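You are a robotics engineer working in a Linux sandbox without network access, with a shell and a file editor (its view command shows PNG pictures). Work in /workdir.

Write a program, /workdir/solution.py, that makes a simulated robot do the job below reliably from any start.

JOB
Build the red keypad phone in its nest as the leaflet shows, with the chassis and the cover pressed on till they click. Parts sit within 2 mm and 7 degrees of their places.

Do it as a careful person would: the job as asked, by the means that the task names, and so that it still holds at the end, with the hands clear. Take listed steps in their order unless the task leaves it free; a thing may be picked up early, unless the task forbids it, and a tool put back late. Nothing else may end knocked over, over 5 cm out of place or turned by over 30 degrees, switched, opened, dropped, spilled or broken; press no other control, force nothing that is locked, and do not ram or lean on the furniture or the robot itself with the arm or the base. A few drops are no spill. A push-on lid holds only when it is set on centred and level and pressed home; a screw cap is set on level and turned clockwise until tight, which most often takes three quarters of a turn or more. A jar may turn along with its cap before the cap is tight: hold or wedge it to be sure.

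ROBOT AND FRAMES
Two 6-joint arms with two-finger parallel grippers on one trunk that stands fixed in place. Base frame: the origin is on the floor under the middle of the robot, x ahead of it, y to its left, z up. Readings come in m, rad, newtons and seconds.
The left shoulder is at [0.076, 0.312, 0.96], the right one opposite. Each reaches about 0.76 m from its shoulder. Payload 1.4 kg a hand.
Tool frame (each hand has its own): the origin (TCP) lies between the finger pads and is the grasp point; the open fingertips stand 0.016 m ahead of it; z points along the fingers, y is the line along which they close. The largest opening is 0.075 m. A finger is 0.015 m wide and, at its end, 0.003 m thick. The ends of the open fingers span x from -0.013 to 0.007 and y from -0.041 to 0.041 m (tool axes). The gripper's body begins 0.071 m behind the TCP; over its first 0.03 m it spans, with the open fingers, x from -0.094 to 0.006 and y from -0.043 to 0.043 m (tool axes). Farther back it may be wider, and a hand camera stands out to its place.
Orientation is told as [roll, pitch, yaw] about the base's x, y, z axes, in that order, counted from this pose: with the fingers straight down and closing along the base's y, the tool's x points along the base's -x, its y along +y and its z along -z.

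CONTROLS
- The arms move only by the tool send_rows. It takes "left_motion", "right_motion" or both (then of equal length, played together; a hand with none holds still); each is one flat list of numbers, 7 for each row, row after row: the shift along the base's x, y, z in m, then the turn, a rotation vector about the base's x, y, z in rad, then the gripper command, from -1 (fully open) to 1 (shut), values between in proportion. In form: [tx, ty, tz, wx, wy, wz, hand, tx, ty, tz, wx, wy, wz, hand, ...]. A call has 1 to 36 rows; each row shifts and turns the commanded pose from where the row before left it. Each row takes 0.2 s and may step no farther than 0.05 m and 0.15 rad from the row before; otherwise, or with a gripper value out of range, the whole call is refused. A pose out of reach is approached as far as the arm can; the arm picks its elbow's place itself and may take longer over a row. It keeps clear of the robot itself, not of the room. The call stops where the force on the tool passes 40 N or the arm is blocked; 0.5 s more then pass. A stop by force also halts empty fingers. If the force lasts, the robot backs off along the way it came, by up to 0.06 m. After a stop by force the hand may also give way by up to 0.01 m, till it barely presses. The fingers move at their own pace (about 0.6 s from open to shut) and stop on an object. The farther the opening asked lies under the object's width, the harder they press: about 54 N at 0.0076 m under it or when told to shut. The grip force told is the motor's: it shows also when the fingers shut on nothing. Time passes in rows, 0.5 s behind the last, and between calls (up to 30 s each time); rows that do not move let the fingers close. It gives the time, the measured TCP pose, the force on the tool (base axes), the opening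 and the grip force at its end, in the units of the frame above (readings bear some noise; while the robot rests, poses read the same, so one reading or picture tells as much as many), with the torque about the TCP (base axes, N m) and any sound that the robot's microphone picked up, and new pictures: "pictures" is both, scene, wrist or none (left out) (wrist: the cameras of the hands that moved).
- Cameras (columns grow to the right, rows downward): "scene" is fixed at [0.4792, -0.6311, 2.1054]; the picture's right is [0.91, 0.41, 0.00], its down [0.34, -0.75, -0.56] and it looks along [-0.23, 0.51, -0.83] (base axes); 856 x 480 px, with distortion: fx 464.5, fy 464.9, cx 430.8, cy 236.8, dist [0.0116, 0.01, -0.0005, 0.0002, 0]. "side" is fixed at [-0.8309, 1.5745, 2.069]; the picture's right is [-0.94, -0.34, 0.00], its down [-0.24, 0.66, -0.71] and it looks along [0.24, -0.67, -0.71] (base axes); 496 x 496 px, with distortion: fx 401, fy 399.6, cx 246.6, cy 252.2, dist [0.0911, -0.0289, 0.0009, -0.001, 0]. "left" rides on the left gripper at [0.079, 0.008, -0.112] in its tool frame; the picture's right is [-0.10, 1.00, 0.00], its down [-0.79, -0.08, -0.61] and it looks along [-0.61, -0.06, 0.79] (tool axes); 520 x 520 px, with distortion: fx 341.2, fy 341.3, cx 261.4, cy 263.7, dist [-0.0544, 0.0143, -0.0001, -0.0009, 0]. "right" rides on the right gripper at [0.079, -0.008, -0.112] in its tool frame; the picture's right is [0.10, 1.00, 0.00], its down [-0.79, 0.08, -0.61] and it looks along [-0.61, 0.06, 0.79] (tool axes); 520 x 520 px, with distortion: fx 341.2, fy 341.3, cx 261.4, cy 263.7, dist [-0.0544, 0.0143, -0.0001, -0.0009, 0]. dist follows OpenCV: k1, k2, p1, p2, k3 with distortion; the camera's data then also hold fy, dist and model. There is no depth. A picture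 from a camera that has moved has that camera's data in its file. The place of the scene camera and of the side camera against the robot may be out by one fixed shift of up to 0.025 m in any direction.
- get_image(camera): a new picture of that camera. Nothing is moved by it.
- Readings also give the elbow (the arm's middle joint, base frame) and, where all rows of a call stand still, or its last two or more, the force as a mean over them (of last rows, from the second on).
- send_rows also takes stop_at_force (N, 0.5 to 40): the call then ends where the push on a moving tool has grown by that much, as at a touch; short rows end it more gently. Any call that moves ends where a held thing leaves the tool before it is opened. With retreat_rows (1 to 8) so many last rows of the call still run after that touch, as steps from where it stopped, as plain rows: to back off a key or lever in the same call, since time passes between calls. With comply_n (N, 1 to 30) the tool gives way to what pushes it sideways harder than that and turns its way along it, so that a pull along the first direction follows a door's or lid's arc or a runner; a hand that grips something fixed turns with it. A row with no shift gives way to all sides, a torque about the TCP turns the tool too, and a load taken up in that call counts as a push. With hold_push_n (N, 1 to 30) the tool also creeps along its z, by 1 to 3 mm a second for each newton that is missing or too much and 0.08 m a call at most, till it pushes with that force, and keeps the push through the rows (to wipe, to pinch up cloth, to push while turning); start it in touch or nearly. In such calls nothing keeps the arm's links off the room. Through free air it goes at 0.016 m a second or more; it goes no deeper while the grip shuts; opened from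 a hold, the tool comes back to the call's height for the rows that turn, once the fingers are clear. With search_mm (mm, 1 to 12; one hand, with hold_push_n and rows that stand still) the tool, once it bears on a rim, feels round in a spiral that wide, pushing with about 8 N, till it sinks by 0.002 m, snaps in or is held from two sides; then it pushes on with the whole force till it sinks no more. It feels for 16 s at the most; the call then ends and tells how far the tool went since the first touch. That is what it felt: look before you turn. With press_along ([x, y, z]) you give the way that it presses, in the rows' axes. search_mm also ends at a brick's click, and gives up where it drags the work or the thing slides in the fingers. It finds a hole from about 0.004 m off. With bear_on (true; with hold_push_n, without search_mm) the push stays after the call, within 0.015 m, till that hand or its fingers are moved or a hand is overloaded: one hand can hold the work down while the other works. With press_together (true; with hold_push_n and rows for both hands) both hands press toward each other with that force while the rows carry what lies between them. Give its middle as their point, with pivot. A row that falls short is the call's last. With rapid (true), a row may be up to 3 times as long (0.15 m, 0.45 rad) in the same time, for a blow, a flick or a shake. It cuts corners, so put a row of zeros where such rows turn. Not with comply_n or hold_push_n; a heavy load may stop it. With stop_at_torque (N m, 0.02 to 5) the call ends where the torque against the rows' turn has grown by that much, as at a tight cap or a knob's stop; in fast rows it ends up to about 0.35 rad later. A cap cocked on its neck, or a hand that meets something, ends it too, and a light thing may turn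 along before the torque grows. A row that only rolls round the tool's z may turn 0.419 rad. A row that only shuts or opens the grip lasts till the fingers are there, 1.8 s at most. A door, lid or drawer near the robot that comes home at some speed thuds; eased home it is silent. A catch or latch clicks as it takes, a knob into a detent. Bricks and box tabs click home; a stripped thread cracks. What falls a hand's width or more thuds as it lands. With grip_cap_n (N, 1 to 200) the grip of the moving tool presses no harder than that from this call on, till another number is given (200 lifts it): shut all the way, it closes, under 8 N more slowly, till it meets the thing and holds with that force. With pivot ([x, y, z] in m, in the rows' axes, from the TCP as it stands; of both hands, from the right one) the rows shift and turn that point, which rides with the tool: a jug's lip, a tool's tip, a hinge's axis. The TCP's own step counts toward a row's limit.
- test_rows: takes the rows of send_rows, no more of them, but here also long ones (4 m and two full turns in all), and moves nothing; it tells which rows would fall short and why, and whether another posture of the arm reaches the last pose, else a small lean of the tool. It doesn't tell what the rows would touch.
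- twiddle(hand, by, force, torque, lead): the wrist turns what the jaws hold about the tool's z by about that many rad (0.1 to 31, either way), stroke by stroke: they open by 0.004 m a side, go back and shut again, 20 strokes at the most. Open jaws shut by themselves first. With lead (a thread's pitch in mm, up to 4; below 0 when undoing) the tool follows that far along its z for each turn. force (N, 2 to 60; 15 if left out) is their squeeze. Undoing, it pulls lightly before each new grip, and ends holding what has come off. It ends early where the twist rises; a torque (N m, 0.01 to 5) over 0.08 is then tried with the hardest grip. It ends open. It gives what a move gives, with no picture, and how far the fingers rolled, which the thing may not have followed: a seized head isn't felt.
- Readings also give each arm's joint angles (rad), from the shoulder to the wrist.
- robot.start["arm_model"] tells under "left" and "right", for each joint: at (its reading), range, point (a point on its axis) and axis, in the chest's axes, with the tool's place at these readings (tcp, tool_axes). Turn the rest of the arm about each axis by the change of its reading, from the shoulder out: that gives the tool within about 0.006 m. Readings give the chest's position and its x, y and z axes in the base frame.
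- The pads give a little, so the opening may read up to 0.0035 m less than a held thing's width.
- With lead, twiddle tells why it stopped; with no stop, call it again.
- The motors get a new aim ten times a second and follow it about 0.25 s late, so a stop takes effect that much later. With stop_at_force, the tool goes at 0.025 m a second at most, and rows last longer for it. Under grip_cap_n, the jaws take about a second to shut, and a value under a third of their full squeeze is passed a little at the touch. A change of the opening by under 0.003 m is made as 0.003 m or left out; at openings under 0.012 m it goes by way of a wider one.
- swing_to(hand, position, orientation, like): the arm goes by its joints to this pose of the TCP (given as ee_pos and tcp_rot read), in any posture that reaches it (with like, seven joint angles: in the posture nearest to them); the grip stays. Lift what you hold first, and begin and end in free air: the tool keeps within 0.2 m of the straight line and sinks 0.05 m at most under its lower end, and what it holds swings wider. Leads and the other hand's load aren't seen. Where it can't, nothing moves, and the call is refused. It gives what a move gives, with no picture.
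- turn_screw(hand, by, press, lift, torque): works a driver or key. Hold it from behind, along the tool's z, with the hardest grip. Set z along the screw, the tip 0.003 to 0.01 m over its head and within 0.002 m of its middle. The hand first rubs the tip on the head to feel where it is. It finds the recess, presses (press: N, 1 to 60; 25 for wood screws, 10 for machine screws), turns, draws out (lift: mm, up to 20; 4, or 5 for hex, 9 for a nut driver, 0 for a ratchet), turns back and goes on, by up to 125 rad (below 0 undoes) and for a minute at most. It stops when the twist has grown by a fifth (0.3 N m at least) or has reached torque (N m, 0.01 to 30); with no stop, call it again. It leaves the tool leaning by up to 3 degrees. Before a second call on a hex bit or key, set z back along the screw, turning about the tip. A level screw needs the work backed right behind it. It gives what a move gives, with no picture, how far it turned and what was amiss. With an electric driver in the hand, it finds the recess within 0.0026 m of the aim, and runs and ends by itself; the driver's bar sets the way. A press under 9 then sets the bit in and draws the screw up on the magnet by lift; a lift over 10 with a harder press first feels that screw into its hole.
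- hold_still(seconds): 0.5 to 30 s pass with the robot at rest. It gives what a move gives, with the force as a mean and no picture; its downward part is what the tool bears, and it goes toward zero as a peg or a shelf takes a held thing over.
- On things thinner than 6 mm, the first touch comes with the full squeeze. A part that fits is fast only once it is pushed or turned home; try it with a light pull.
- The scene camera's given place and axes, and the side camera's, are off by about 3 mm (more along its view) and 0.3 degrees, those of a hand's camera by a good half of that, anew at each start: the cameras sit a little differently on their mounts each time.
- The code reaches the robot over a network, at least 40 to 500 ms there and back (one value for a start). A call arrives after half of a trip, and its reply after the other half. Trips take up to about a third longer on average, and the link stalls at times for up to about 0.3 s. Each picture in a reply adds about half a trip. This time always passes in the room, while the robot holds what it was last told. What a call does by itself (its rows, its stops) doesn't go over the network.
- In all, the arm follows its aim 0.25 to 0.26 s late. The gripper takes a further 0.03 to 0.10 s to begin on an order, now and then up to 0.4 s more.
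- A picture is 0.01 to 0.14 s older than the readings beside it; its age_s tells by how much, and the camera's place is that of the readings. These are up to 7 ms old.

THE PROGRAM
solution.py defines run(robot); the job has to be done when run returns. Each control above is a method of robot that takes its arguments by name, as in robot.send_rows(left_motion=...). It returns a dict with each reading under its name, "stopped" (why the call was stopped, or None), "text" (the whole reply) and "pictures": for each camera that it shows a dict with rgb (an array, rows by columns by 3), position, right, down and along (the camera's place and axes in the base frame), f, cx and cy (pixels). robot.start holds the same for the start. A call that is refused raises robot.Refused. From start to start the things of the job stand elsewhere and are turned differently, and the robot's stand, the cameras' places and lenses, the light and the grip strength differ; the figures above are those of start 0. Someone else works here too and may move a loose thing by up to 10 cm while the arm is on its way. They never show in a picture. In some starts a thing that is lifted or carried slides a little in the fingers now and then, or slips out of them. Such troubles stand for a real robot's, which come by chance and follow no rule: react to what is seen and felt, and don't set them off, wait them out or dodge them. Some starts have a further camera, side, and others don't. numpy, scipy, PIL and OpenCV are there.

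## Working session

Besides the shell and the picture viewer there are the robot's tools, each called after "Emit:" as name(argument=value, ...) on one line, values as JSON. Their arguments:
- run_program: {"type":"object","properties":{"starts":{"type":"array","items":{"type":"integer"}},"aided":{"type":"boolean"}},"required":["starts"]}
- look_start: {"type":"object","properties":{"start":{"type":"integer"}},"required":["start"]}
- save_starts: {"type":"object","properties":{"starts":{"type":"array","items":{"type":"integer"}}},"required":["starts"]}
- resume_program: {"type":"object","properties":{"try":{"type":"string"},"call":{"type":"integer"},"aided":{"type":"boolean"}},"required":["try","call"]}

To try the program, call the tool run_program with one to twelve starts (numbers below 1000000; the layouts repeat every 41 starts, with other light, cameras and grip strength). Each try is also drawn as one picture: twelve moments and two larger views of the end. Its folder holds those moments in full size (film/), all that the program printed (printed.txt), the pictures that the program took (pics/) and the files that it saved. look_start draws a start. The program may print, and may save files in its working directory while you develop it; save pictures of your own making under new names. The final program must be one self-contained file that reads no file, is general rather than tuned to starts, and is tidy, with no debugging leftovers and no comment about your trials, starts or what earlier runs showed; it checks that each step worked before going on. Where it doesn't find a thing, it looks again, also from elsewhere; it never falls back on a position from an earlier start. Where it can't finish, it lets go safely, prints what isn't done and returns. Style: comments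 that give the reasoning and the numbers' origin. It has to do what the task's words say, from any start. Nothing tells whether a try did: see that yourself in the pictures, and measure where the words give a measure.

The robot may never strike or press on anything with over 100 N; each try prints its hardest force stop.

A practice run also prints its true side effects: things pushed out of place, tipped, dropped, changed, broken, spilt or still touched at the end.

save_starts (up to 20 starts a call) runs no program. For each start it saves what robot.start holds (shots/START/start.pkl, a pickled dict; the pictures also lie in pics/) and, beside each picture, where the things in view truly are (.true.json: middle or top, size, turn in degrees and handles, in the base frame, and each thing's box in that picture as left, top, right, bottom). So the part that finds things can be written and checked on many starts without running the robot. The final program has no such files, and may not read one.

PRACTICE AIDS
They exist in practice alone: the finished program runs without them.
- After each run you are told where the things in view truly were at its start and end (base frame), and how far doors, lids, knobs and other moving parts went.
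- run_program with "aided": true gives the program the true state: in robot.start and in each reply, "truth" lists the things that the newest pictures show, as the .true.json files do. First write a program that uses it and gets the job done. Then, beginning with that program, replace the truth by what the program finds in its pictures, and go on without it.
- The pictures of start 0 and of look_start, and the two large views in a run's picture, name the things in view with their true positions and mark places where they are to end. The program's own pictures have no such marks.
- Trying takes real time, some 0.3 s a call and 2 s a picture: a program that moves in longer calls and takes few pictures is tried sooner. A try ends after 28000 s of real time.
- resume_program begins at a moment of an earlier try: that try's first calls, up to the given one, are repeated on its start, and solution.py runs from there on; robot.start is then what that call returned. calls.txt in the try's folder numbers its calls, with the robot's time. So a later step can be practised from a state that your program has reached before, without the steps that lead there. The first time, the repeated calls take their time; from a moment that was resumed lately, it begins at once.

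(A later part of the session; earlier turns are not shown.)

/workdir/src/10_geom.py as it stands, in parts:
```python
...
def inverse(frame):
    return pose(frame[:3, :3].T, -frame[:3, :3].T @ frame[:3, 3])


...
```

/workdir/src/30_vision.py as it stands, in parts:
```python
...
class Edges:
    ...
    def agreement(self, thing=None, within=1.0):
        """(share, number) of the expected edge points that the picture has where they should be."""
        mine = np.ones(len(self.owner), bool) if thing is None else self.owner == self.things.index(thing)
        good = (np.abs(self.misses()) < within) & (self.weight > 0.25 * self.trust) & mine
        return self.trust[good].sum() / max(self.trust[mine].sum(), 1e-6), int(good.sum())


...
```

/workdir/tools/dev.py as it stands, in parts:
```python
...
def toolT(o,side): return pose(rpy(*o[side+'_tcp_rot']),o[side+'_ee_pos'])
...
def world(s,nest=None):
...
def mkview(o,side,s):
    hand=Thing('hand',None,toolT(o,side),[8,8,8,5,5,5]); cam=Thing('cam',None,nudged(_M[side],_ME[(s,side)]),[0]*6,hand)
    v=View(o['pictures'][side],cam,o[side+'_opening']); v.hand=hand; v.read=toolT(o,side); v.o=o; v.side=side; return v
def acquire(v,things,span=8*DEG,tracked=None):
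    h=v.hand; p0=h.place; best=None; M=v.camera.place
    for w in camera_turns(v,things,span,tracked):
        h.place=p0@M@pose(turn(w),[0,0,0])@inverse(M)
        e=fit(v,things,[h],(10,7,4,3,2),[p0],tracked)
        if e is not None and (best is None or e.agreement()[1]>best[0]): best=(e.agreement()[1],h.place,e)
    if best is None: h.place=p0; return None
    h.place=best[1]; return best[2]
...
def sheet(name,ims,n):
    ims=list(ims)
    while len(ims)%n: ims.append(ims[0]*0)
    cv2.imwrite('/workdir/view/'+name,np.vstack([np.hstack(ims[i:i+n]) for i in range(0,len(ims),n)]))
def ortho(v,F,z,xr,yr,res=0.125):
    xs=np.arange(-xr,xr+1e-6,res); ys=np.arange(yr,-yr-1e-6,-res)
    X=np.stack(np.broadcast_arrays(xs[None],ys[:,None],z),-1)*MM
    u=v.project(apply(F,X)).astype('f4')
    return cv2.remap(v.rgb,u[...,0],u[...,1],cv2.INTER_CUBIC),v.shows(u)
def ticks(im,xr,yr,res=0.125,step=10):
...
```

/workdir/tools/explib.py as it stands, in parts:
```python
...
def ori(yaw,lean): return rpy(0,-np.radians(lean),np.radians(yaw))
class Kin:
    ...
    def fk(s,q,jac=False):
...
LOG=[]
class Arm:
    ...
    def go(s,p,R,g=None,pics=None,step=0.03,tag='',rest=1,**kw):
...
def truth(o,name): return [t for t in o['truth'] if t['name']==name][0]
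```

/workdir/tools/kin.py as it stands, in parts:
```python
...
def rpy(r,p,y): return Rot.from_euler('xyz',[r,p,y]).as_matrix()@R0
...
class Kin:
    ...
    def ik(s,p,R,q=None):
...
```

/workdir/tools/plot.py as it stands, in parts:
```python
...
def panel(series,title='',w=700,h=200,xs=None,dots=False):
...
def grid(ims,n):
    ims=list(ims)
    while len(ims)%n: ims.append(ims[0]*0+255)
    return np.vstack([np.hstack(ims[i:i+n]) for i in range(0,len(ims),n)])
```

```bash
cd /workdir; cat > tools/c3.py <<'EOF'
import pickle,sys; sys.path.insert(0,'tools')
from kin import *; from plot import *
np.set_printoptions(precision=1,suppress=True,linewidth=200)
st=pickle.load(open('shots/4/start.pkl','rb'))
l=pickle.load(open('runs/006_start4/log.pkl','rb'))
K=Kin(st,'left')
v=[o for o in l if o['side']=='left' and o['tag'].startswith('step')]
qr=np.array([np.array(o['left_joint angles'])[K.idx] for o in v])
qm=np.array([K.ik(np.array(o['left_ee_pos']),rpy(*o['left_tcp_rot']),np.array(o['left_joint angles'])[K.idx])[0] for o in v])
qc=np.array([K.ik(*o['cmd'],q)[0] for o,q in zip(v,qr)])
ims=[]
for j in range(6):
    ims.append(panel([1000*(qc[:,j]-qc[0,j]),1000*(qr[:,j]-qc[0,j]),1000*(qm[:,j]-qc[0,j])],f'j{j} mrad cmd, meas, ik',w=900))
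pc=np.array([o['cmd'][0] for o in v]); pm=np.array([o['left_ee_pos'] for o in v])
for j in range(3): ims.append(panel([1000*(pc[:,j]-pc[0,j]),1000*(pm[:,j]-pc[0,j])],f'xyz{j}',w=900))
ims.append(panel(list(np.array([o['left_force'] for o in v]).T),'force',w=900))
cv2.imwrite('view/p.png',grid(ims,2))
print(v[3]['text'])
print(v[3]['left_joint angles'],v[3]['left_ee_pos'],v[3]['left_tcp_rot'])
EOF
time python3 tools/c3.py
```

```text
clock: 83.8
left_ee_pos: [0.3818, 0.0443, 0.8021]
left_tcp_rot: [-0.004, -0.264, -0.007]
left_force: [-0.4, 0.6, 0.6]
left_torque: [-0.04, 0.01, -0.01]
left_opening: 0.075
left_grip_force: 0.1
left_joint angles: [0.672, 0.634, 0.0, 1.703, 0.595, 1.73, 0.648]
left_elbow: [0.198, 0.19, 1.1731]
right_ee_pos: [0.2975, -0.1523, 0.9901]
right_tcp_rot: [0.007, 0.002, -0.002]
right_force: [0.8, -0.4, 0.1]
right_torque: [0.0, -0.02, -0.01]
right_opening: 0.075
right_grip_force: 0.1
right_joint angles: [0.48, 0.173, 0.0, 1.597, 1.37, 1.564, 0.482]
right_elbow: [0.118, -0.27, 1.2199]
left joints allow a turn about the tool's z of: [2.793, -1.396]
chest position: [0.0, 0.0001, 0.9601]
chest axes: [[1.0, 0.0, 0.0], [0.0, 1.0, 0.0], [0.0, 0.0, 1.0]]
[0.672, 0.634, 0.0, 1.703, 0.595, 1.73, 0.648] [0.3818, 0.0443, 0.8021] [-0.004, -0.264, -0.007]
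real	0m0.877s
user	0m0.918s
sys	0m0.129s
```

View /workdir/view/p.png

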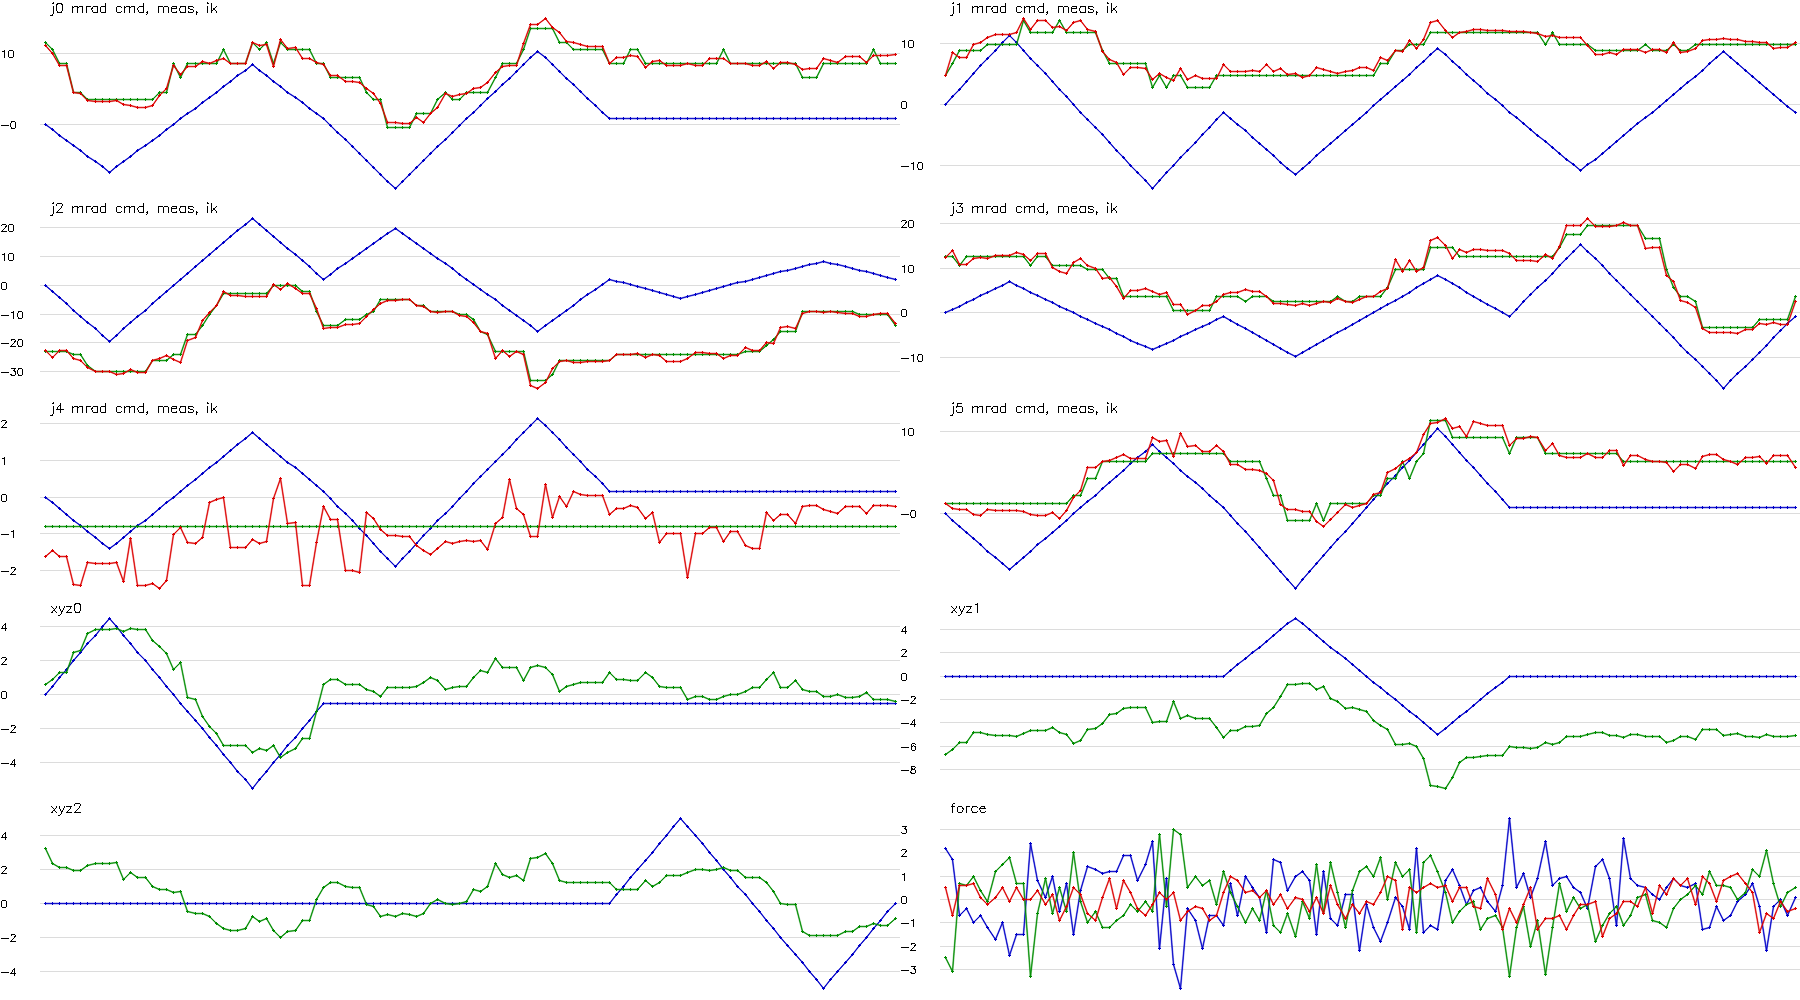

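```bash
cd /workdir; cat tools/explib.py > solution.py; cat >> solution.py <<'EOF'
def both(robot,arms,paths,tag,pics=None):
    # paths: joint vectors per row
    kw={}
    for A,path in zip(arms,paths):
        rows=[]
        for q in path:
            p,R=A.K.fk(q); rows+=list(p-A.p)+list(Rot.from_matrix(R@A.R.T).as_rotvec())+[A.g]; A.p,A.R=p,R
        kw[A.side+'_motion']=[float(x) for x in rows]
    if pics: kw['pictures']=pics
    o=robot.send_rows(**kw); o['tag']=tag; o['qc']=[p[-1] for p in paths]; LOG.append(o); return o
def run(robot):
    st=robot.start
    L=Arm(robot,'left'); R=Arm(robot,'right'); rng=np.random.default_rng(1)
    T=lambda n: np.array(truth(st,n)['centre'])
    L.go([0.4,0.3,0.9],ori(0,10)); R.go([0.4,-0.3,0.9],ori(0,10))
    L.go(T('keypad')+[0.0,0.02,0.04],ori(0,10)); R.go(T('aerial')+[0.04,0,0.035],ori(0,20))
    arms=[L,R]; q0=[A.K.ik(A.p,A.R,A.q())[0] for A in arms]
    LOG.clear()
    def away():
        d=rng.choice([-1,1],6)*0.03
        d[3]=-np.sign(d[1])*abs(d[3])
        return [[q+d/2,q+d,q+d,q+d/2,q] for q in q0]
    for i in range(6):
        both(robot,arms,away(),'plain','wrist')
        for k in range(4): both(robot,arms,[[q] for q in q0],'rest','wrist' if k==3 else None)
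    amp=np.array([12,18,-22,14,8,12])*1e-3
    for mode,seq in (('d1',[(-0.8)**k for k in range(12)]),('d2',np.repeat([(-0.75)**k for k in range(8)],2)),('d3',[1.5*(-0.88)**k for k in range(20)])):
        for i in range(5):
            a=away()
            both(robot,arms,[p+[q+amp*s for s in seq]+[q] for p,q in zip(a,q0)],mode,'wrist')
    # linearity after dither
    for i in range(8):
        d=rng.normal(size=3)*0.001; qs=[A.K.ik(A.K.fk(q)[0]+d,A.K.fk(q)[1],q)[0] for A,q in zip(arms,q0)]
        both(robot,arms,[[q+amp*(-0.8)**k for k in range(12)]+[q] for q in qs],'lin','wrist')
    # single joints in small steps
    for j in range(6):
        qs=[q.copy() for q in q0]
        for s in [1]*10+[-1]*20+[1]*10:
            for q in qs: q[j]+=s*0.003
            both(robot,arms,[[q] for q in qs],f'j{j}')
    pickle.dump(LOG,open('log.pkl','wb'))
EOF
```

```text
(no output)
```

Emit:
run_program(starts=[4], aided=true)

```text
start 4: the program ran to its end; ended at 360 s after 297 calls; force stops 0; side effects: none; picture: runs/008_start4/film.png
truly, at the start (base frame, m): face shell middle [0.263, 0.246, 0.755], turned -92.0 degrees; earpiece middle [0.494, 0.28, 0.752], turned -92.0 degrees; display middle [0.428, 0.283, 0.752], turned -92.0 degrees; keypad middle [0.425, 0.199, 0.752], turned -92.0 degrees; microphone middle [0.491, 0.196, 0.752], turned -92.0 degrees; main board middle [0.349, 0.243, 0.751], turned -92.0 degrees; camera middle [0.441, -0.149, 0.753], turned -88.0 degrees; torch lamp middle [0.443, -0.193, 0.753], turned -88.0 degrees; loudspeaker middle [0.378, -0.276, 0.753], turned -88.0 degrees; vibration motor middle [0.445, -0.237, 0.753], turned -88.0 degrees; small battery middle [0.373, -0.162, 0.753], turned -88.0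 degrees; aerial middle [0.376, -0.224, 0.753], turned -88.0 degrees; test card middle [0.446, -0.281, 0.75], turned -88.0 degrees; chassis middle [0.239, 0.016, 0.746], turned 28.0 degrees; battery cover middle [0.516, 0.047, 0.744], turned -91.0 degrees; blue parts mat middle [0.324, -0.22, 0.745], turned -88.0 degrees
truly, at the end (base frame, m): face shell middle [0.263, 0.246, 0.755], turned -92.0 degrees; earpiece middle [0.494, 0.28, 0.752], turned -92.0 degrees; display middle [0.428, 0.283, 0.752], turned -92.0 degrees; keypad middle [0.425, 0.199, 0.752], turned -92.0 degrees; microphone middle [0.491, 0.196, 0.752], turned -92.0 degrees; main board middle [0.349, 0.243, 0.751], turned -92.0 degrees; camera middle [0.441, -0.149, 0.753], turned -88.0 degrees; torch lamp middle [0.443, -0.193, 0.753], turned -88.0 degrees; loudspeaker middle [0.378, -0.276, 0.753], turned -88.0 degrees; vibration motor middle [0.445, -0.237, 0.753], turned -88.0 degrees; small battery middle [0.373, -0.162, 0.753], turned -88.0 degrees; aerial middle [0.376, -0.224, 0.753], turned -88.0 degrees; test card middle [0.446, -0.281, 0.75], turned -88.0 degrees; chassis middle [0.239, 0.016, 0.746], turned 28.0 degrees; battery cover middle [0.516, 0.047, 0.744], turned -91.0 degrees; blue parts mat middle [0.371, 0.242, 0.745], turned -92.0 degrees
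```

```bash
cd /workdir; cat > tools/c4.py <<'EOF'
from dev import *
from plot import *
st=pickle.load(open('shots/4/start.pkl','rb'))
l=pickle.load(open('runs/008_start4/log.pkl','rb'))
W=world(4,(0.384,0.0104,-90)); th=list(W.values())
for tag,h,pl in pickle.load(open('tools/ba.pkl','rb')):
    if tag.startswith('4 '):
        for n in pl: W[n].place=pl[n]
ims=[]
for a,side in enumerate(('left','right')):
    K=Kin(st,side); corr=None
    for o in l:
        if o['tag'][0]=='j': continue
        p,R=K.fk(o['qc'][a]); rd=toolT(o,side); qr=K.ik(rd[:3,3],rd[:3,:3],o['qc'][a])[0]
        s=f"{side[0]} {o['tag']:5s} {o['clock']:.1f} {(rd[:3,3]-p)*1000} {np.round((qr-o['qc'][a])*1000,1)}"
        if o['pictures']:
            v=mkview(o,side,4)
            if corr is None: e=acquire(v,th)
            else: v.hand.place=v.read@corr; e=fit(v,th,[v.hand],(8,5,3,2,2),[v.read])
            corr=inverse(v.read)@v.hand.place
            s+=f" true {(v.hand.place[:3,3]-p)*1000} {e.agreement()[0]:.2f}"
        print(s)
    for j in range(6):
        v=[o for o in l if o['tag']==f'j{j}']; qc=np.array([o['qc'][a] for o in v])
        qr=np.array([K.ik(np.array(o[side+'_ee_pos']),rpy(*o[side+'_tcp_rot']),o['qc'][a])[0] for o in v])
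        ims.append(panel([1000*(qc[:,j]-qc[-1,j])]+[1000*(qr[:,k]-qc[-1,k]) for k in range(6)],f'{side} j{j}',w=450,h=300))
cv2.imwrite('view/p.png',grid(ims,4))
EOF
time python3 tools/c4.py
```

```text
l plain 10.6 [-1.9  0.9 -6.2] [-3.3 17.   1.1 -5.3 -5.3 -2.8] true [-2.07  0.49 -4.05] 0.95
l rest  11.6 [-2.   0.8 -6.3] [-3.  16.9  1.6 -5.8 -5.2 -2.5]
l rest  12.5 [-2.   0.8 -6.3] [-3.  16.9  1.6 -5.8 -5.2 -2.5]
l rest  13.3 [-1.9  0.8 -6.3] [-3.1 17.2  1.1 -5.6 -5.2 -2.6]
l rest  14.2 [-1.9  0.8 -6.2] [-3.1 17.   1.  -5.2 -5.2 -2.6] true [-1.95  0.39 -3.91] 0.95
l plain 16.2 [ 1.7 -1.  -2.4] [  2.3  14.  -12.4   2.2   0.8  -2.5] true [ 1.3  -2.93 -0.14] 0.94
l rest  17.3 [ 1.6 -1.  -2.5] [  2.3  13.9 -11.8   1.7   0.8  -2.5]
l rest  18.1 [ 1.6 -1.  -2.5] [  2.3  13.9 -11.8   1.7   0.8  -2.5]
l rest  19.0 [ 1.6 -1.  -2.5] [  2.3  13.9 -11.8   1.7   0.8  -2.5]
l rest  19.9 [ 1.6 -1.  -2.4] [  2.3  13.7 -11.9   2.    0.8  -2.5] true [ 1.3  -2.87 -0.08] 0.94
l plain 21.7 [ 0.9  1.  -2.3] [-2.5  6.9 -0.9 -5.9  3.3  7.4] true [1.12 0.86 0.07] 0.94
l rest  22.8 [ 0.8  1.2 -2.4] [-3.   8.2 -2.6 -3.6  2.3  4. ]
l rest  23.6 [ 0.7  1.2 -2.4] [-3.   7.9 -2.  -3.8  2.3  4.1]
l rest  24.5 [ 0.7  1.2 -2.4] [-3.   7.9 -2.  -3.8  2.3  4.1]
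l rest  25.4 [ 0.7  1.2 -2.4] [-3.   7.9 -2.  -3.8  2.3  4.1] true [0.88 0.93 0.1 ] 0.95
l plain 27.3 [-1.4  0.6  0.5] [-0.4 -4.3  4.9  1.6  3.1  8.6] true [-1.36  0.44  3.22] 0.95
l rest  28.3 [-1.4  0.8  0.5] [-0.7 -4.4  5.1  1.3  2.4  4.3]
l rest  29.2 [-1.4  0.8  0.5] [-0.7 -4.4  5.1  1.3  2.4  4.3]
l rest  30.1 [-1.4  0.8  0.5] [-0.7 -4.4  5.1  1.3  2.4  4.3]
l rest  31.0 [-1.3  0.7  0.5] [-0.6 -4.1  4.5  1.6  2.4  4.5] true [-1.33  0.48  3.24] 0.95
l plain 32.9 [ 2.  -2.4  2.3] [ 4.1 -3.4 -5.3  0.5 -2.5 -1.2] true [ 1.61 -4.72  4.96] 0.94
l rest  33.9 [ 1.7 -2.5  2.1] [ 4.1 -3.2 -4.6  0.3 -4.1 -3.1]
l rest  34.8 [ 1.7 -2.5  2.1] [ 4.1 -3.2 -4.6  0.3 -4.1 -3.1]
l rest  35.7 [ 1.7 -2.4  2.1] [ 3.9 -3.2 -4.5  0.3 -4.1 -3.4]
l rest  36.6 [ 1.6 -2.4  2. ] [ 3.9 -3.3 -3.9 -0.3 -4.1 -3.3] true [ 1.26 -4.6   4.75] 0.94
l plain 38.4 [-1.3 -0.5  0.5] [ 0.6 -2.5  1.9  3.2 -4.6 -5.2] true [-1.4  -0.77  3.12] 0.95
l rest  39.5 [-1.2 -0.5  0.6] [ 0.5 -2.4  1.3  3.8 -4.6 -5.3]
l rest  40.3 [-1.2 -0.5  0.6] [ 0.5 -2.4  1.3  3.8 -4.6 -5.3]
l rest  41.2 [-1.2 -0.5  0.6] [ 0.5 -2.4  1.3  3.8 -4.6 -5.3]
l rest  42.1 [-1.2 -0.5  0.6] [ 0.5 -2.4  1.3  3.8 -4.6 -5.3] true [-1.29 -0.87  3.12] 0.95
l d1    46.5 [-0.1 -0.5 -0.9] [ 1.2  3.1 -1.  -0.6 -0.1  1.2] true [ 0.17 -0.85  1.62] 0.95
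l d1    51.0 [-0.3  0.  -0.8] [ 0.3  3.6 -2.3  2.4  0.3  0.4] true [-0.52 -1.22  1.83] 0.95
l d1    55.4 [-0.3 -0.3 -1.3] [-0.4  4.4 -1.2 -0.  -2.1  3.7] true [-0.51 -1.39  1.39] 0.95
l d1    59.9 [ 0.4 -0.7  0.4] [ 1.3  2.  -5.3  4.9  0.2  3.3] true [ 0.27 -1.4   3.07] 0.94
l d1    64.4 [ 0.6  0.4 -0.5] [-1.7  5.3 -6.6  4.8 -0.7  0.4] true [ 0.46 -1.11  1.98] 0.94
l d2    69.6 [-0.6  0.   0.1] [-0.1  0.6 -1.5  4.4 -0.4  2. ] true [-0.31 -0.38  2.69] 0.94
l d2    74.9 [-1.9  0.8 -0.5] [-0.5 -2.3  6.3 -0.2  1.1 -0.3] true [-1.95 -0.31  1.86] 0.95
l d2    80.1 [0.6 0.5 1. ] [-0.4 -2.9  0.2 -0.2  2.6 -0.5] true [ 0.03 -1.01  3.42] 0.94
l d2    85.4 [0.1 0.3 0.8] [-2.1 -3.2  1.6 -0.4 -2.3  1.8] true [-0.59 -1.69  3.13] 0.95
l d2    90.6 [ 1.1 -1.5  1. ] [ 2.7 -0.7 -3.6  0.6 -0.8  2.5] true [ 1.03 -1.91  3.53] 0.94
l d3    96.7 [ 0.6 -0.4  0.1] [ 1.6  1.1 -2.4  0.4  2.9  3.5] true [ 0.7  -1.3   2.81] 0.94
l d3    102.8 [2.  0.3 1.4] [-1.4 -1.2 -4.7  0.6  1.2  0.4] true [ 1.92 -0.77  4.04] 0.95
l d3    108.8 [0.5 0.1 0.2] [-1.   3.7 -7.2  7.1 -0.4  2.1] true [ 0.36 -1.45  2.49] 0.94
l d3    114.9 [ 1.8 -0.8  1.8] [  1.    1.1 -10.5   8.2   1.2   4.9] true [ 1.79 -2.04  4.25] 0.95
l d3    120.9 [ 1.8 -0.4  2.1] [-0.2 -1.5 -7.5  5.6  0.6  4.6] true [ 1.74 -1.56  4.42] 0.94
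l lin   124.4 [ 1.58  0.9  -0.1 ] [-3.4  5.6 -9.   4.9 -0.4 -0.3] true [ 1.4  -0.36  2.39] 0.94
l lin   127.9 [1.97 0.26 0.94] [-2.4  0.9 -6.1  1.4 -0.8  2.4] true [ 1.95 -1.29  3.58] 0.95
l lin   131.3 [1.05 0.64 0.68] [-3.  -0.9 -1.8 -0.1 -1.1  1.9] true [ 0.84 -0.55  3.07] 0.95
l lin   134.8 [0.9  0.11 0.65] [ 0.1  0.5 -4.   2.6  2.6  2.1] true [ 0.82 -1.11  3.2 ] 0.94
l lin   138.3 [ 0.85 -0.2   1.05] [ 1.6  0.7 -6.4  6.2  5.   5.6] true [ 0.83 -1.48  3.56] 0.94
l lin   141.7 [0.78 0.81 0.85] [-1.6 -2.3 -0.3 -0.1  3.9  7.2] true [ 0.53 -0.52  3.58] 0.95
l lin   145.2 [1.03 0.5  0.13] [-0.8  0.2 -1.1 -2.   3.4  4. ] true [ 1.02 -0.99  2.74] 0.95
l lin   148.6 [-0.7   0.02 -0.88] [ 0.8  0.4  3.5 -2.6  3.5  9.7] true [-0.7  -1.44  1.7 ] 0.95
r plain 10.6 [-3.1 -0.6 -5.1] [-1.1 11.3  6.4 -6.1 -3.5 -2.1] true [-5.33 -5.31 -7.67] 0.91
r rest  11.6 [-2.9 -0.2 -4.6] [-0.8  9.4  7.3 -7.5 -5.  -2. ]
r rest  12.5 [-3.1  0.  -4.3] [-0.2  8.2  7.7 -6.6 -4.7 -1.3]
r rest  13.3 [-3.   0.  -4.3] [-0.2  8.4  7.3 -6.4 -4.7 -1.4]
r rest  14.2 [-3.   0.  -4.3] [-0.2  8.4  7.3 -6.4 -4.7 -1.4] true [-5.06 -4.78 -7.06] 0.92
r plain 16.2 [ 0.5  1.9 -2.8] [ 6.7 12.4 -6.  -2.4  4.2  0. ] true [-1.95 -1.49 -5.76] 0.93
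r rest  17.3 [ 0.5  1.9 -2.8] [ 6.7 12.4 -6.  -2.4  4.2  0. ]
r rest  18.1 [ 0.4  1.9 -2.8] [ 6.7 12.1 -5.6 -2.5  4.2  0.1]
r rest  19.0 [ 0.4  1.9 -2.8] [ 6.7 12.1 -5.6 -2.5  4.2  0.1]
r rest  19.9 [ 0.4  1.8 -2.8] [ 6.5 12.1 -5.4 -2.6  4.1 -0.2] true [-1.96 -1.55 -5.73] 0.92
r plain 21.7 [ 1.1 -0.8 -2.7] [ -1.6   9.    0.1 -10.4   3.5   3.1] true [-0.99 -6.09 -5.78] 0.91
r rest  22.8 [ 1.  -1.1 -3. ] [-3.  10.3 -0.8 -9.1  1.6  1.9]
r rest  23.6 [ 1. -1. -3.] [-2.7 10.4 -0.9 -9.   1.7  2.2]
r rest  24.5 [ 1. -1. -3.] [-2.7 10.4 -0.9 -9.   1.7  2.2]
r rest  25.4 [ 0.9 -1.  -3. ] [-2.7 10.1 -0.5 -9.2  1.7  2.2] true [-1.11 -5.98 -5.73] 0.92
r plain 27.3 [-1.2 -0.7 -0.8] [ 1.5 -2.1  7.9 -6.3  7.1  5.1] true [-3.11 -5.91 -3.45] 0.92
r rest  28.3 [-0.8 -0.8 -0.4] [ 1.2 -3.3  8.1 -7.2  7.5  4.7]
r rest  29.2 [-0.8 -0.7 -0.4] [ 1.5 -3.2  7.9 -7.2  7.5  5. ]
r rest  30.1 [-0.8 -0.7 -0.4] [ 1.5 -3.2  7.9 -7.2  7.5  5. ]
r rest  31.0 [-0.8 -0.7 -0.4] [ 1.5 -3.2  7.9 -7.2  7.5  5. ] true [-2.68 -5.69 -3.23] 0.92
r plain 32.9 [1.  0.9 1.9] [ 0.6 -6.2  1.5 -3.1 -3.3 -2.8] true [-1.11 -1.91 -0.8 ] 0.92
r rest  33.9 [0.8 0.9 1.4] [ 0.6 -4.3  0.7 -2.2 -3.7 -2.7]
r rest  34.8 [0.8 0.9 1.4] [ 0.6 -4.3  0.7 -2.2 -3.7 -2.7]
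r rest  35.7 [0.8 0.9 1.4] [ 0.6 -4.3  0.7 -2.2 -3.7 -2.7]
r rest  36.6 [0.8 0.9 1.4] [ 0.6 -4.3  0.7 -2.2 -3.7 -2.7] true [-1.48 -2.08 -1.28] 0.92
r plain 38.4 [-1.6 -1.1  1.5] [ -1.2 -10.2   8.9  -0.6   0.3  -5.9] true [-3.58 -5.73 -0.78] 0.92
r rest  39.5 [-1.6 -1.1  1.6] [ -2.1 -10.7   9.2  -0.8  -1.6  -5.9]
r rest  40.3 [-1.6 -1.   1.6] [ -1.8 -10.7   9.2  -0.9  -1.9  -6.6]
r rest  41.2 [-1.5 -1.   1.6] [ -1.9 -10.4   8.7  -0.7  -1.9  -6.6]
r rest  42.1 [-1.5 -1.   1.6] [ -1.9 -10.4   8.7  -0.7  -1.9  -6.6] true [-3.5  -5.62 -0.8 ] 0.92
r d1    46.5 [-1.7 -0.3 -1. ] [-0.1 -0.6  5.7 -2.1 -0.7  0.1] true [-4.   -3.75 -3.66] 0.92
r d1    51.0 [-0.4 -0.2 -0.8] [ 0.6  1.1  2.3 -3.   2.1  0.6] true [-2.68 -3.9  -3.43] 0.92
r d1    55.4 [-2.1  0.1 -1. ] [ 1.  -0.4  4.9  0.4 -1.4 -0.6] true [-4.27 -3.53 -3.55] 0.91
r d1    59.9 [-0.8 -0.4 -0.8] [-0.   1.6  0.9  0.9  1.3  0.2] true [-3.08 -4.67 -3.61] 0.92
r d1    64.4 [-1.9 -0.1 -0.5] [ 1.6 -2.1  5.3  0.5  2.5  3.6] true [-4.03 -4.63 -3.19] 0.92
r d2    69.6 [-1.2 -0.9 -0.4] [ 1.7 -3.1  7.4 -4.6  7.8  1.6] true [-3.66 -4.29 -3.22] 0.92
r d2    74.9 [-0.6 -1.1 -0.5] [-0.3 -1.6  5.6 -5.   4.5 -2.2] true [-2.91 -4.66 -2.9 ] 0.92
r d2    80.1 [-0.7 -0.2  0. ] [ 2.  -0.2 -0.2  3.7  5.1  2.1] true [-2.77 -4.81 -2.82] 0.91
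r d2    85.4 [-1.9  0.4  0. ] [ 1.4 -4.1  6.2 -0.  -0.3  6.1] true [-4.13 -3.76 -2.77] 0.92
r d2    90.6 [-0.8 -0.5  0.8] [ 0.6 -7.3  8.6 -5.6  3.2  0.2] true [-2.92 -4.94 -1.83] 0.92
r d3    96.7 [-1.  -1.2  0. ] [-1.1 -4.4  7.4 -4.4  3.  -1.2] true [-3.12 -5.14 -2.58] 0.91
r d3    102.8 [-1.4  0.   0. ] [ 2.4 -3.5  5.5 -1.   4.4  4.2] true [-3.56 -3.97 -2.8 ] 0.92
r d3    108.8 [-1.  -0.1 -0.4] [ 1.4 -1.5  4.5 -2.2  3.1  3.2] true [-3.18 -4.48 -3.31] 0.92
r d3    114.9 [-0.8  0.7  0.6] [ 4.2 -4.   3.6 -0.4  5.4  5.7] true [-2.81 -3.62 -2.05] 0.92
r d3    120.9 [-1.5 -0.1 -1.1] [ 2.9  0.5  4.4 -1.5  6.1  4.8] true [-3.79 -3.81 -3.86] 0.92
r lin   124.4 [-2.72 -0.4  -1.6 ] [ 2.4 -0.1  7.5 -1.1  5.   3.7] true [-5.13 -3.66 -4.34] 0.92
r lin   127.9 [-2.23 -0.53 -0.56] [ 1.4 -4.7 10.5 -4.7  4.4  4.2] true [-4.5  -4.73 -3.26] 0.91
r lin   131.3 [-2.85 -0.05 -0.32] [ 3.  -5.6 10.2 -1.4  4.5  5.9] true [-5.17 -3.36 -2.99] 0.93
r lin   134.8 [-1.8  -0.49 -0.45] [ 1.6 -1.2  3.3  3.   4.6  1.9] true [-4.22 -3.76 -3.2 ] 0.92
r lin   138.3 [-1.85 -1.6  -0.85] [-1.9 -2.4  7.8 -2.6  3.5  3.1] true [-4.3  -4.7  -3.43] 0.92
r lin   141.7 [-1.62 -0.79 -0.25] [ 1.3 -3.6  7.1 -2.   6.3  4.1] true [-3.8  -4.99 -3.03] 0.92
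r lin   145.2 [-2.17 -0.89  0.33] [ 1.9 -5.5  6.5  2.6  7.1  2.1] true [-4.21 -5.41 -2.09] 0.91
r lin   148.6 [-3.   -1.18  0.22] [ 0.6 -6.8  8.8  3.3  4.9  2.8] true [-5.48 -4.91 -2.57] 0.92
real	0m9.681s
user	0m8.852s
sys	0m0.944s
```

View /workdir/view/p.png

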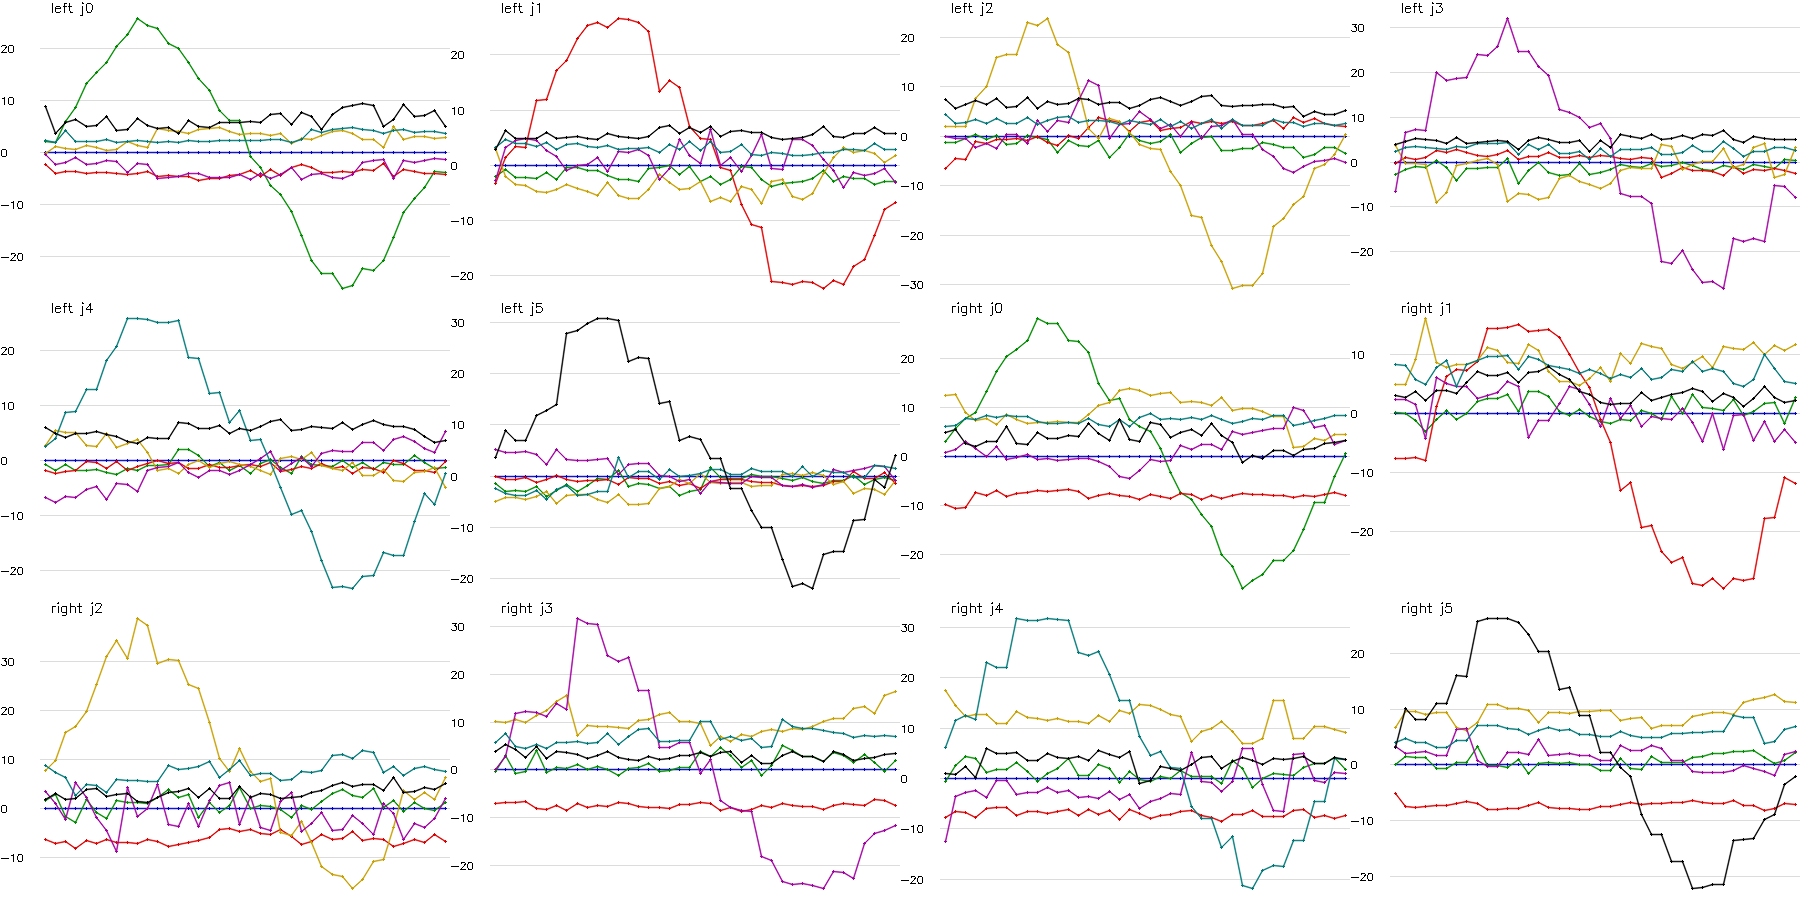

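```bash
cd /workdir; cat > tools/c5.py <<'EOF'
from dev import *
l=pickle.load(open('runs/006_start4/log.pkl','rb')); P=[o for o in l if o['pictures']]
W=world(4,(0.384,0.0104,-90)); th=list(W.values()); V={}
for tag,h,pl in pickle.load(open('tools/ba.pkl','rb')):
    if tag.startswith('4 '):
        for n in pl: W[n].place=pl[n]
for i in [1,2,3,4,5]:
    o=P[i]; v=mkview(o,o['side'],4); e=acquire(v,th,5*DEG); V[i]=v
def O(i,n,z,xr,yr,res=.14):
    im=ortho(V[i],W[n].frame,z,xr,yr,res)[0]
    im=np.clip((im.astype(float)/200)**0.7*255,0,255).astype('u1')
    return ticks(im,xr,yr,res,5 if xr<30 else 10)
sheet('p.png',[O(i,'face shell',4.5,66,30,.15) for i in (1,2,3,4,5)],2)
EOF
time python3 tools/c5.py
```

```text
real	0m5.521s
user	0m4.202s
sys	0m1.459s
```

View /workdir/view/p.png

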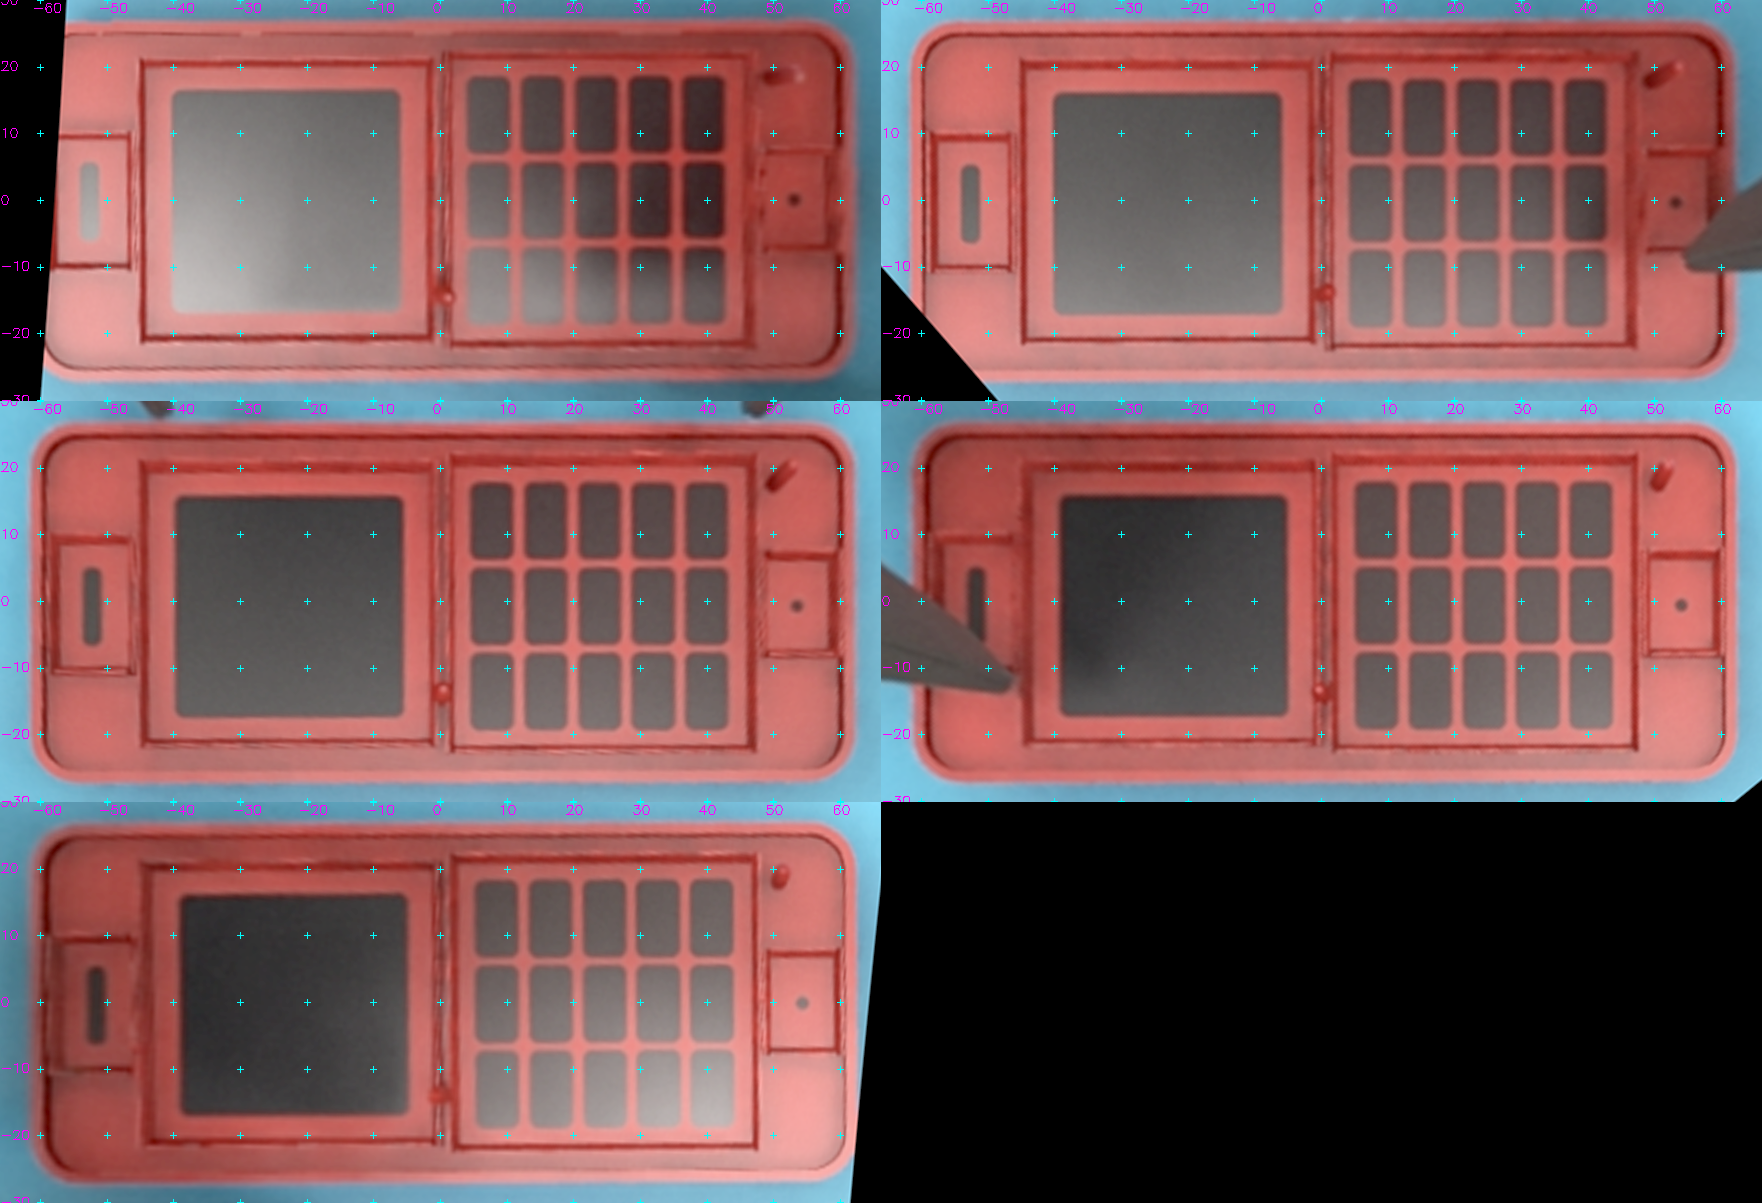

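```bash
cd /workdir; cat > tools/c6.py <<'EOF'
from dev import *
l=pickle.load(open('runs/007_start11/log.pkl','rb')); P=[o for o in l if o['pictures']]
W=world(11); th=list(W.values()); V={}
B=pickle.load(open('tools/ba.pkl','rb'))
for tag,h,pl in B:
    if tag.startswith('11 '):
        for n in pl: W[n].place=pl[n]
        i=int(tag.split()[1]); o=P[i]; v=mkview(o,o['side'],11); v.hand.place=h; V[i]=v; print(tag)
def O(i,n,z,xr,yr,res=.14):
    im=ortho(V[i],W[n].frame,z,xr,yr,res)[0]
    im=np.clip((im.astype(float)-30)*1.6,0,255).astype('u1')
    return ticks(im,xr,yr,res,5 if xr<30 else 10)
sheet('p.png',[O(i,'chassis',7.5,66,30,.15) for i in V if 'chassis' in V[i].o['tag']],2)
EOF
time python3 tools/c6.py
```

```text
11 3 cover -45 -10
11 4 cover 0 -10
11 5 cover 45 -10
11 6 cover 90 -10
11 7 chassis -90 -10
11 8 chassis -45 -10
11 9 chassis 0 -10
11 10 chassis 45 -10
11 11 chassis 90 -10
real	0m1.245s
user	0m1.033s
sys	0m0.433s
```

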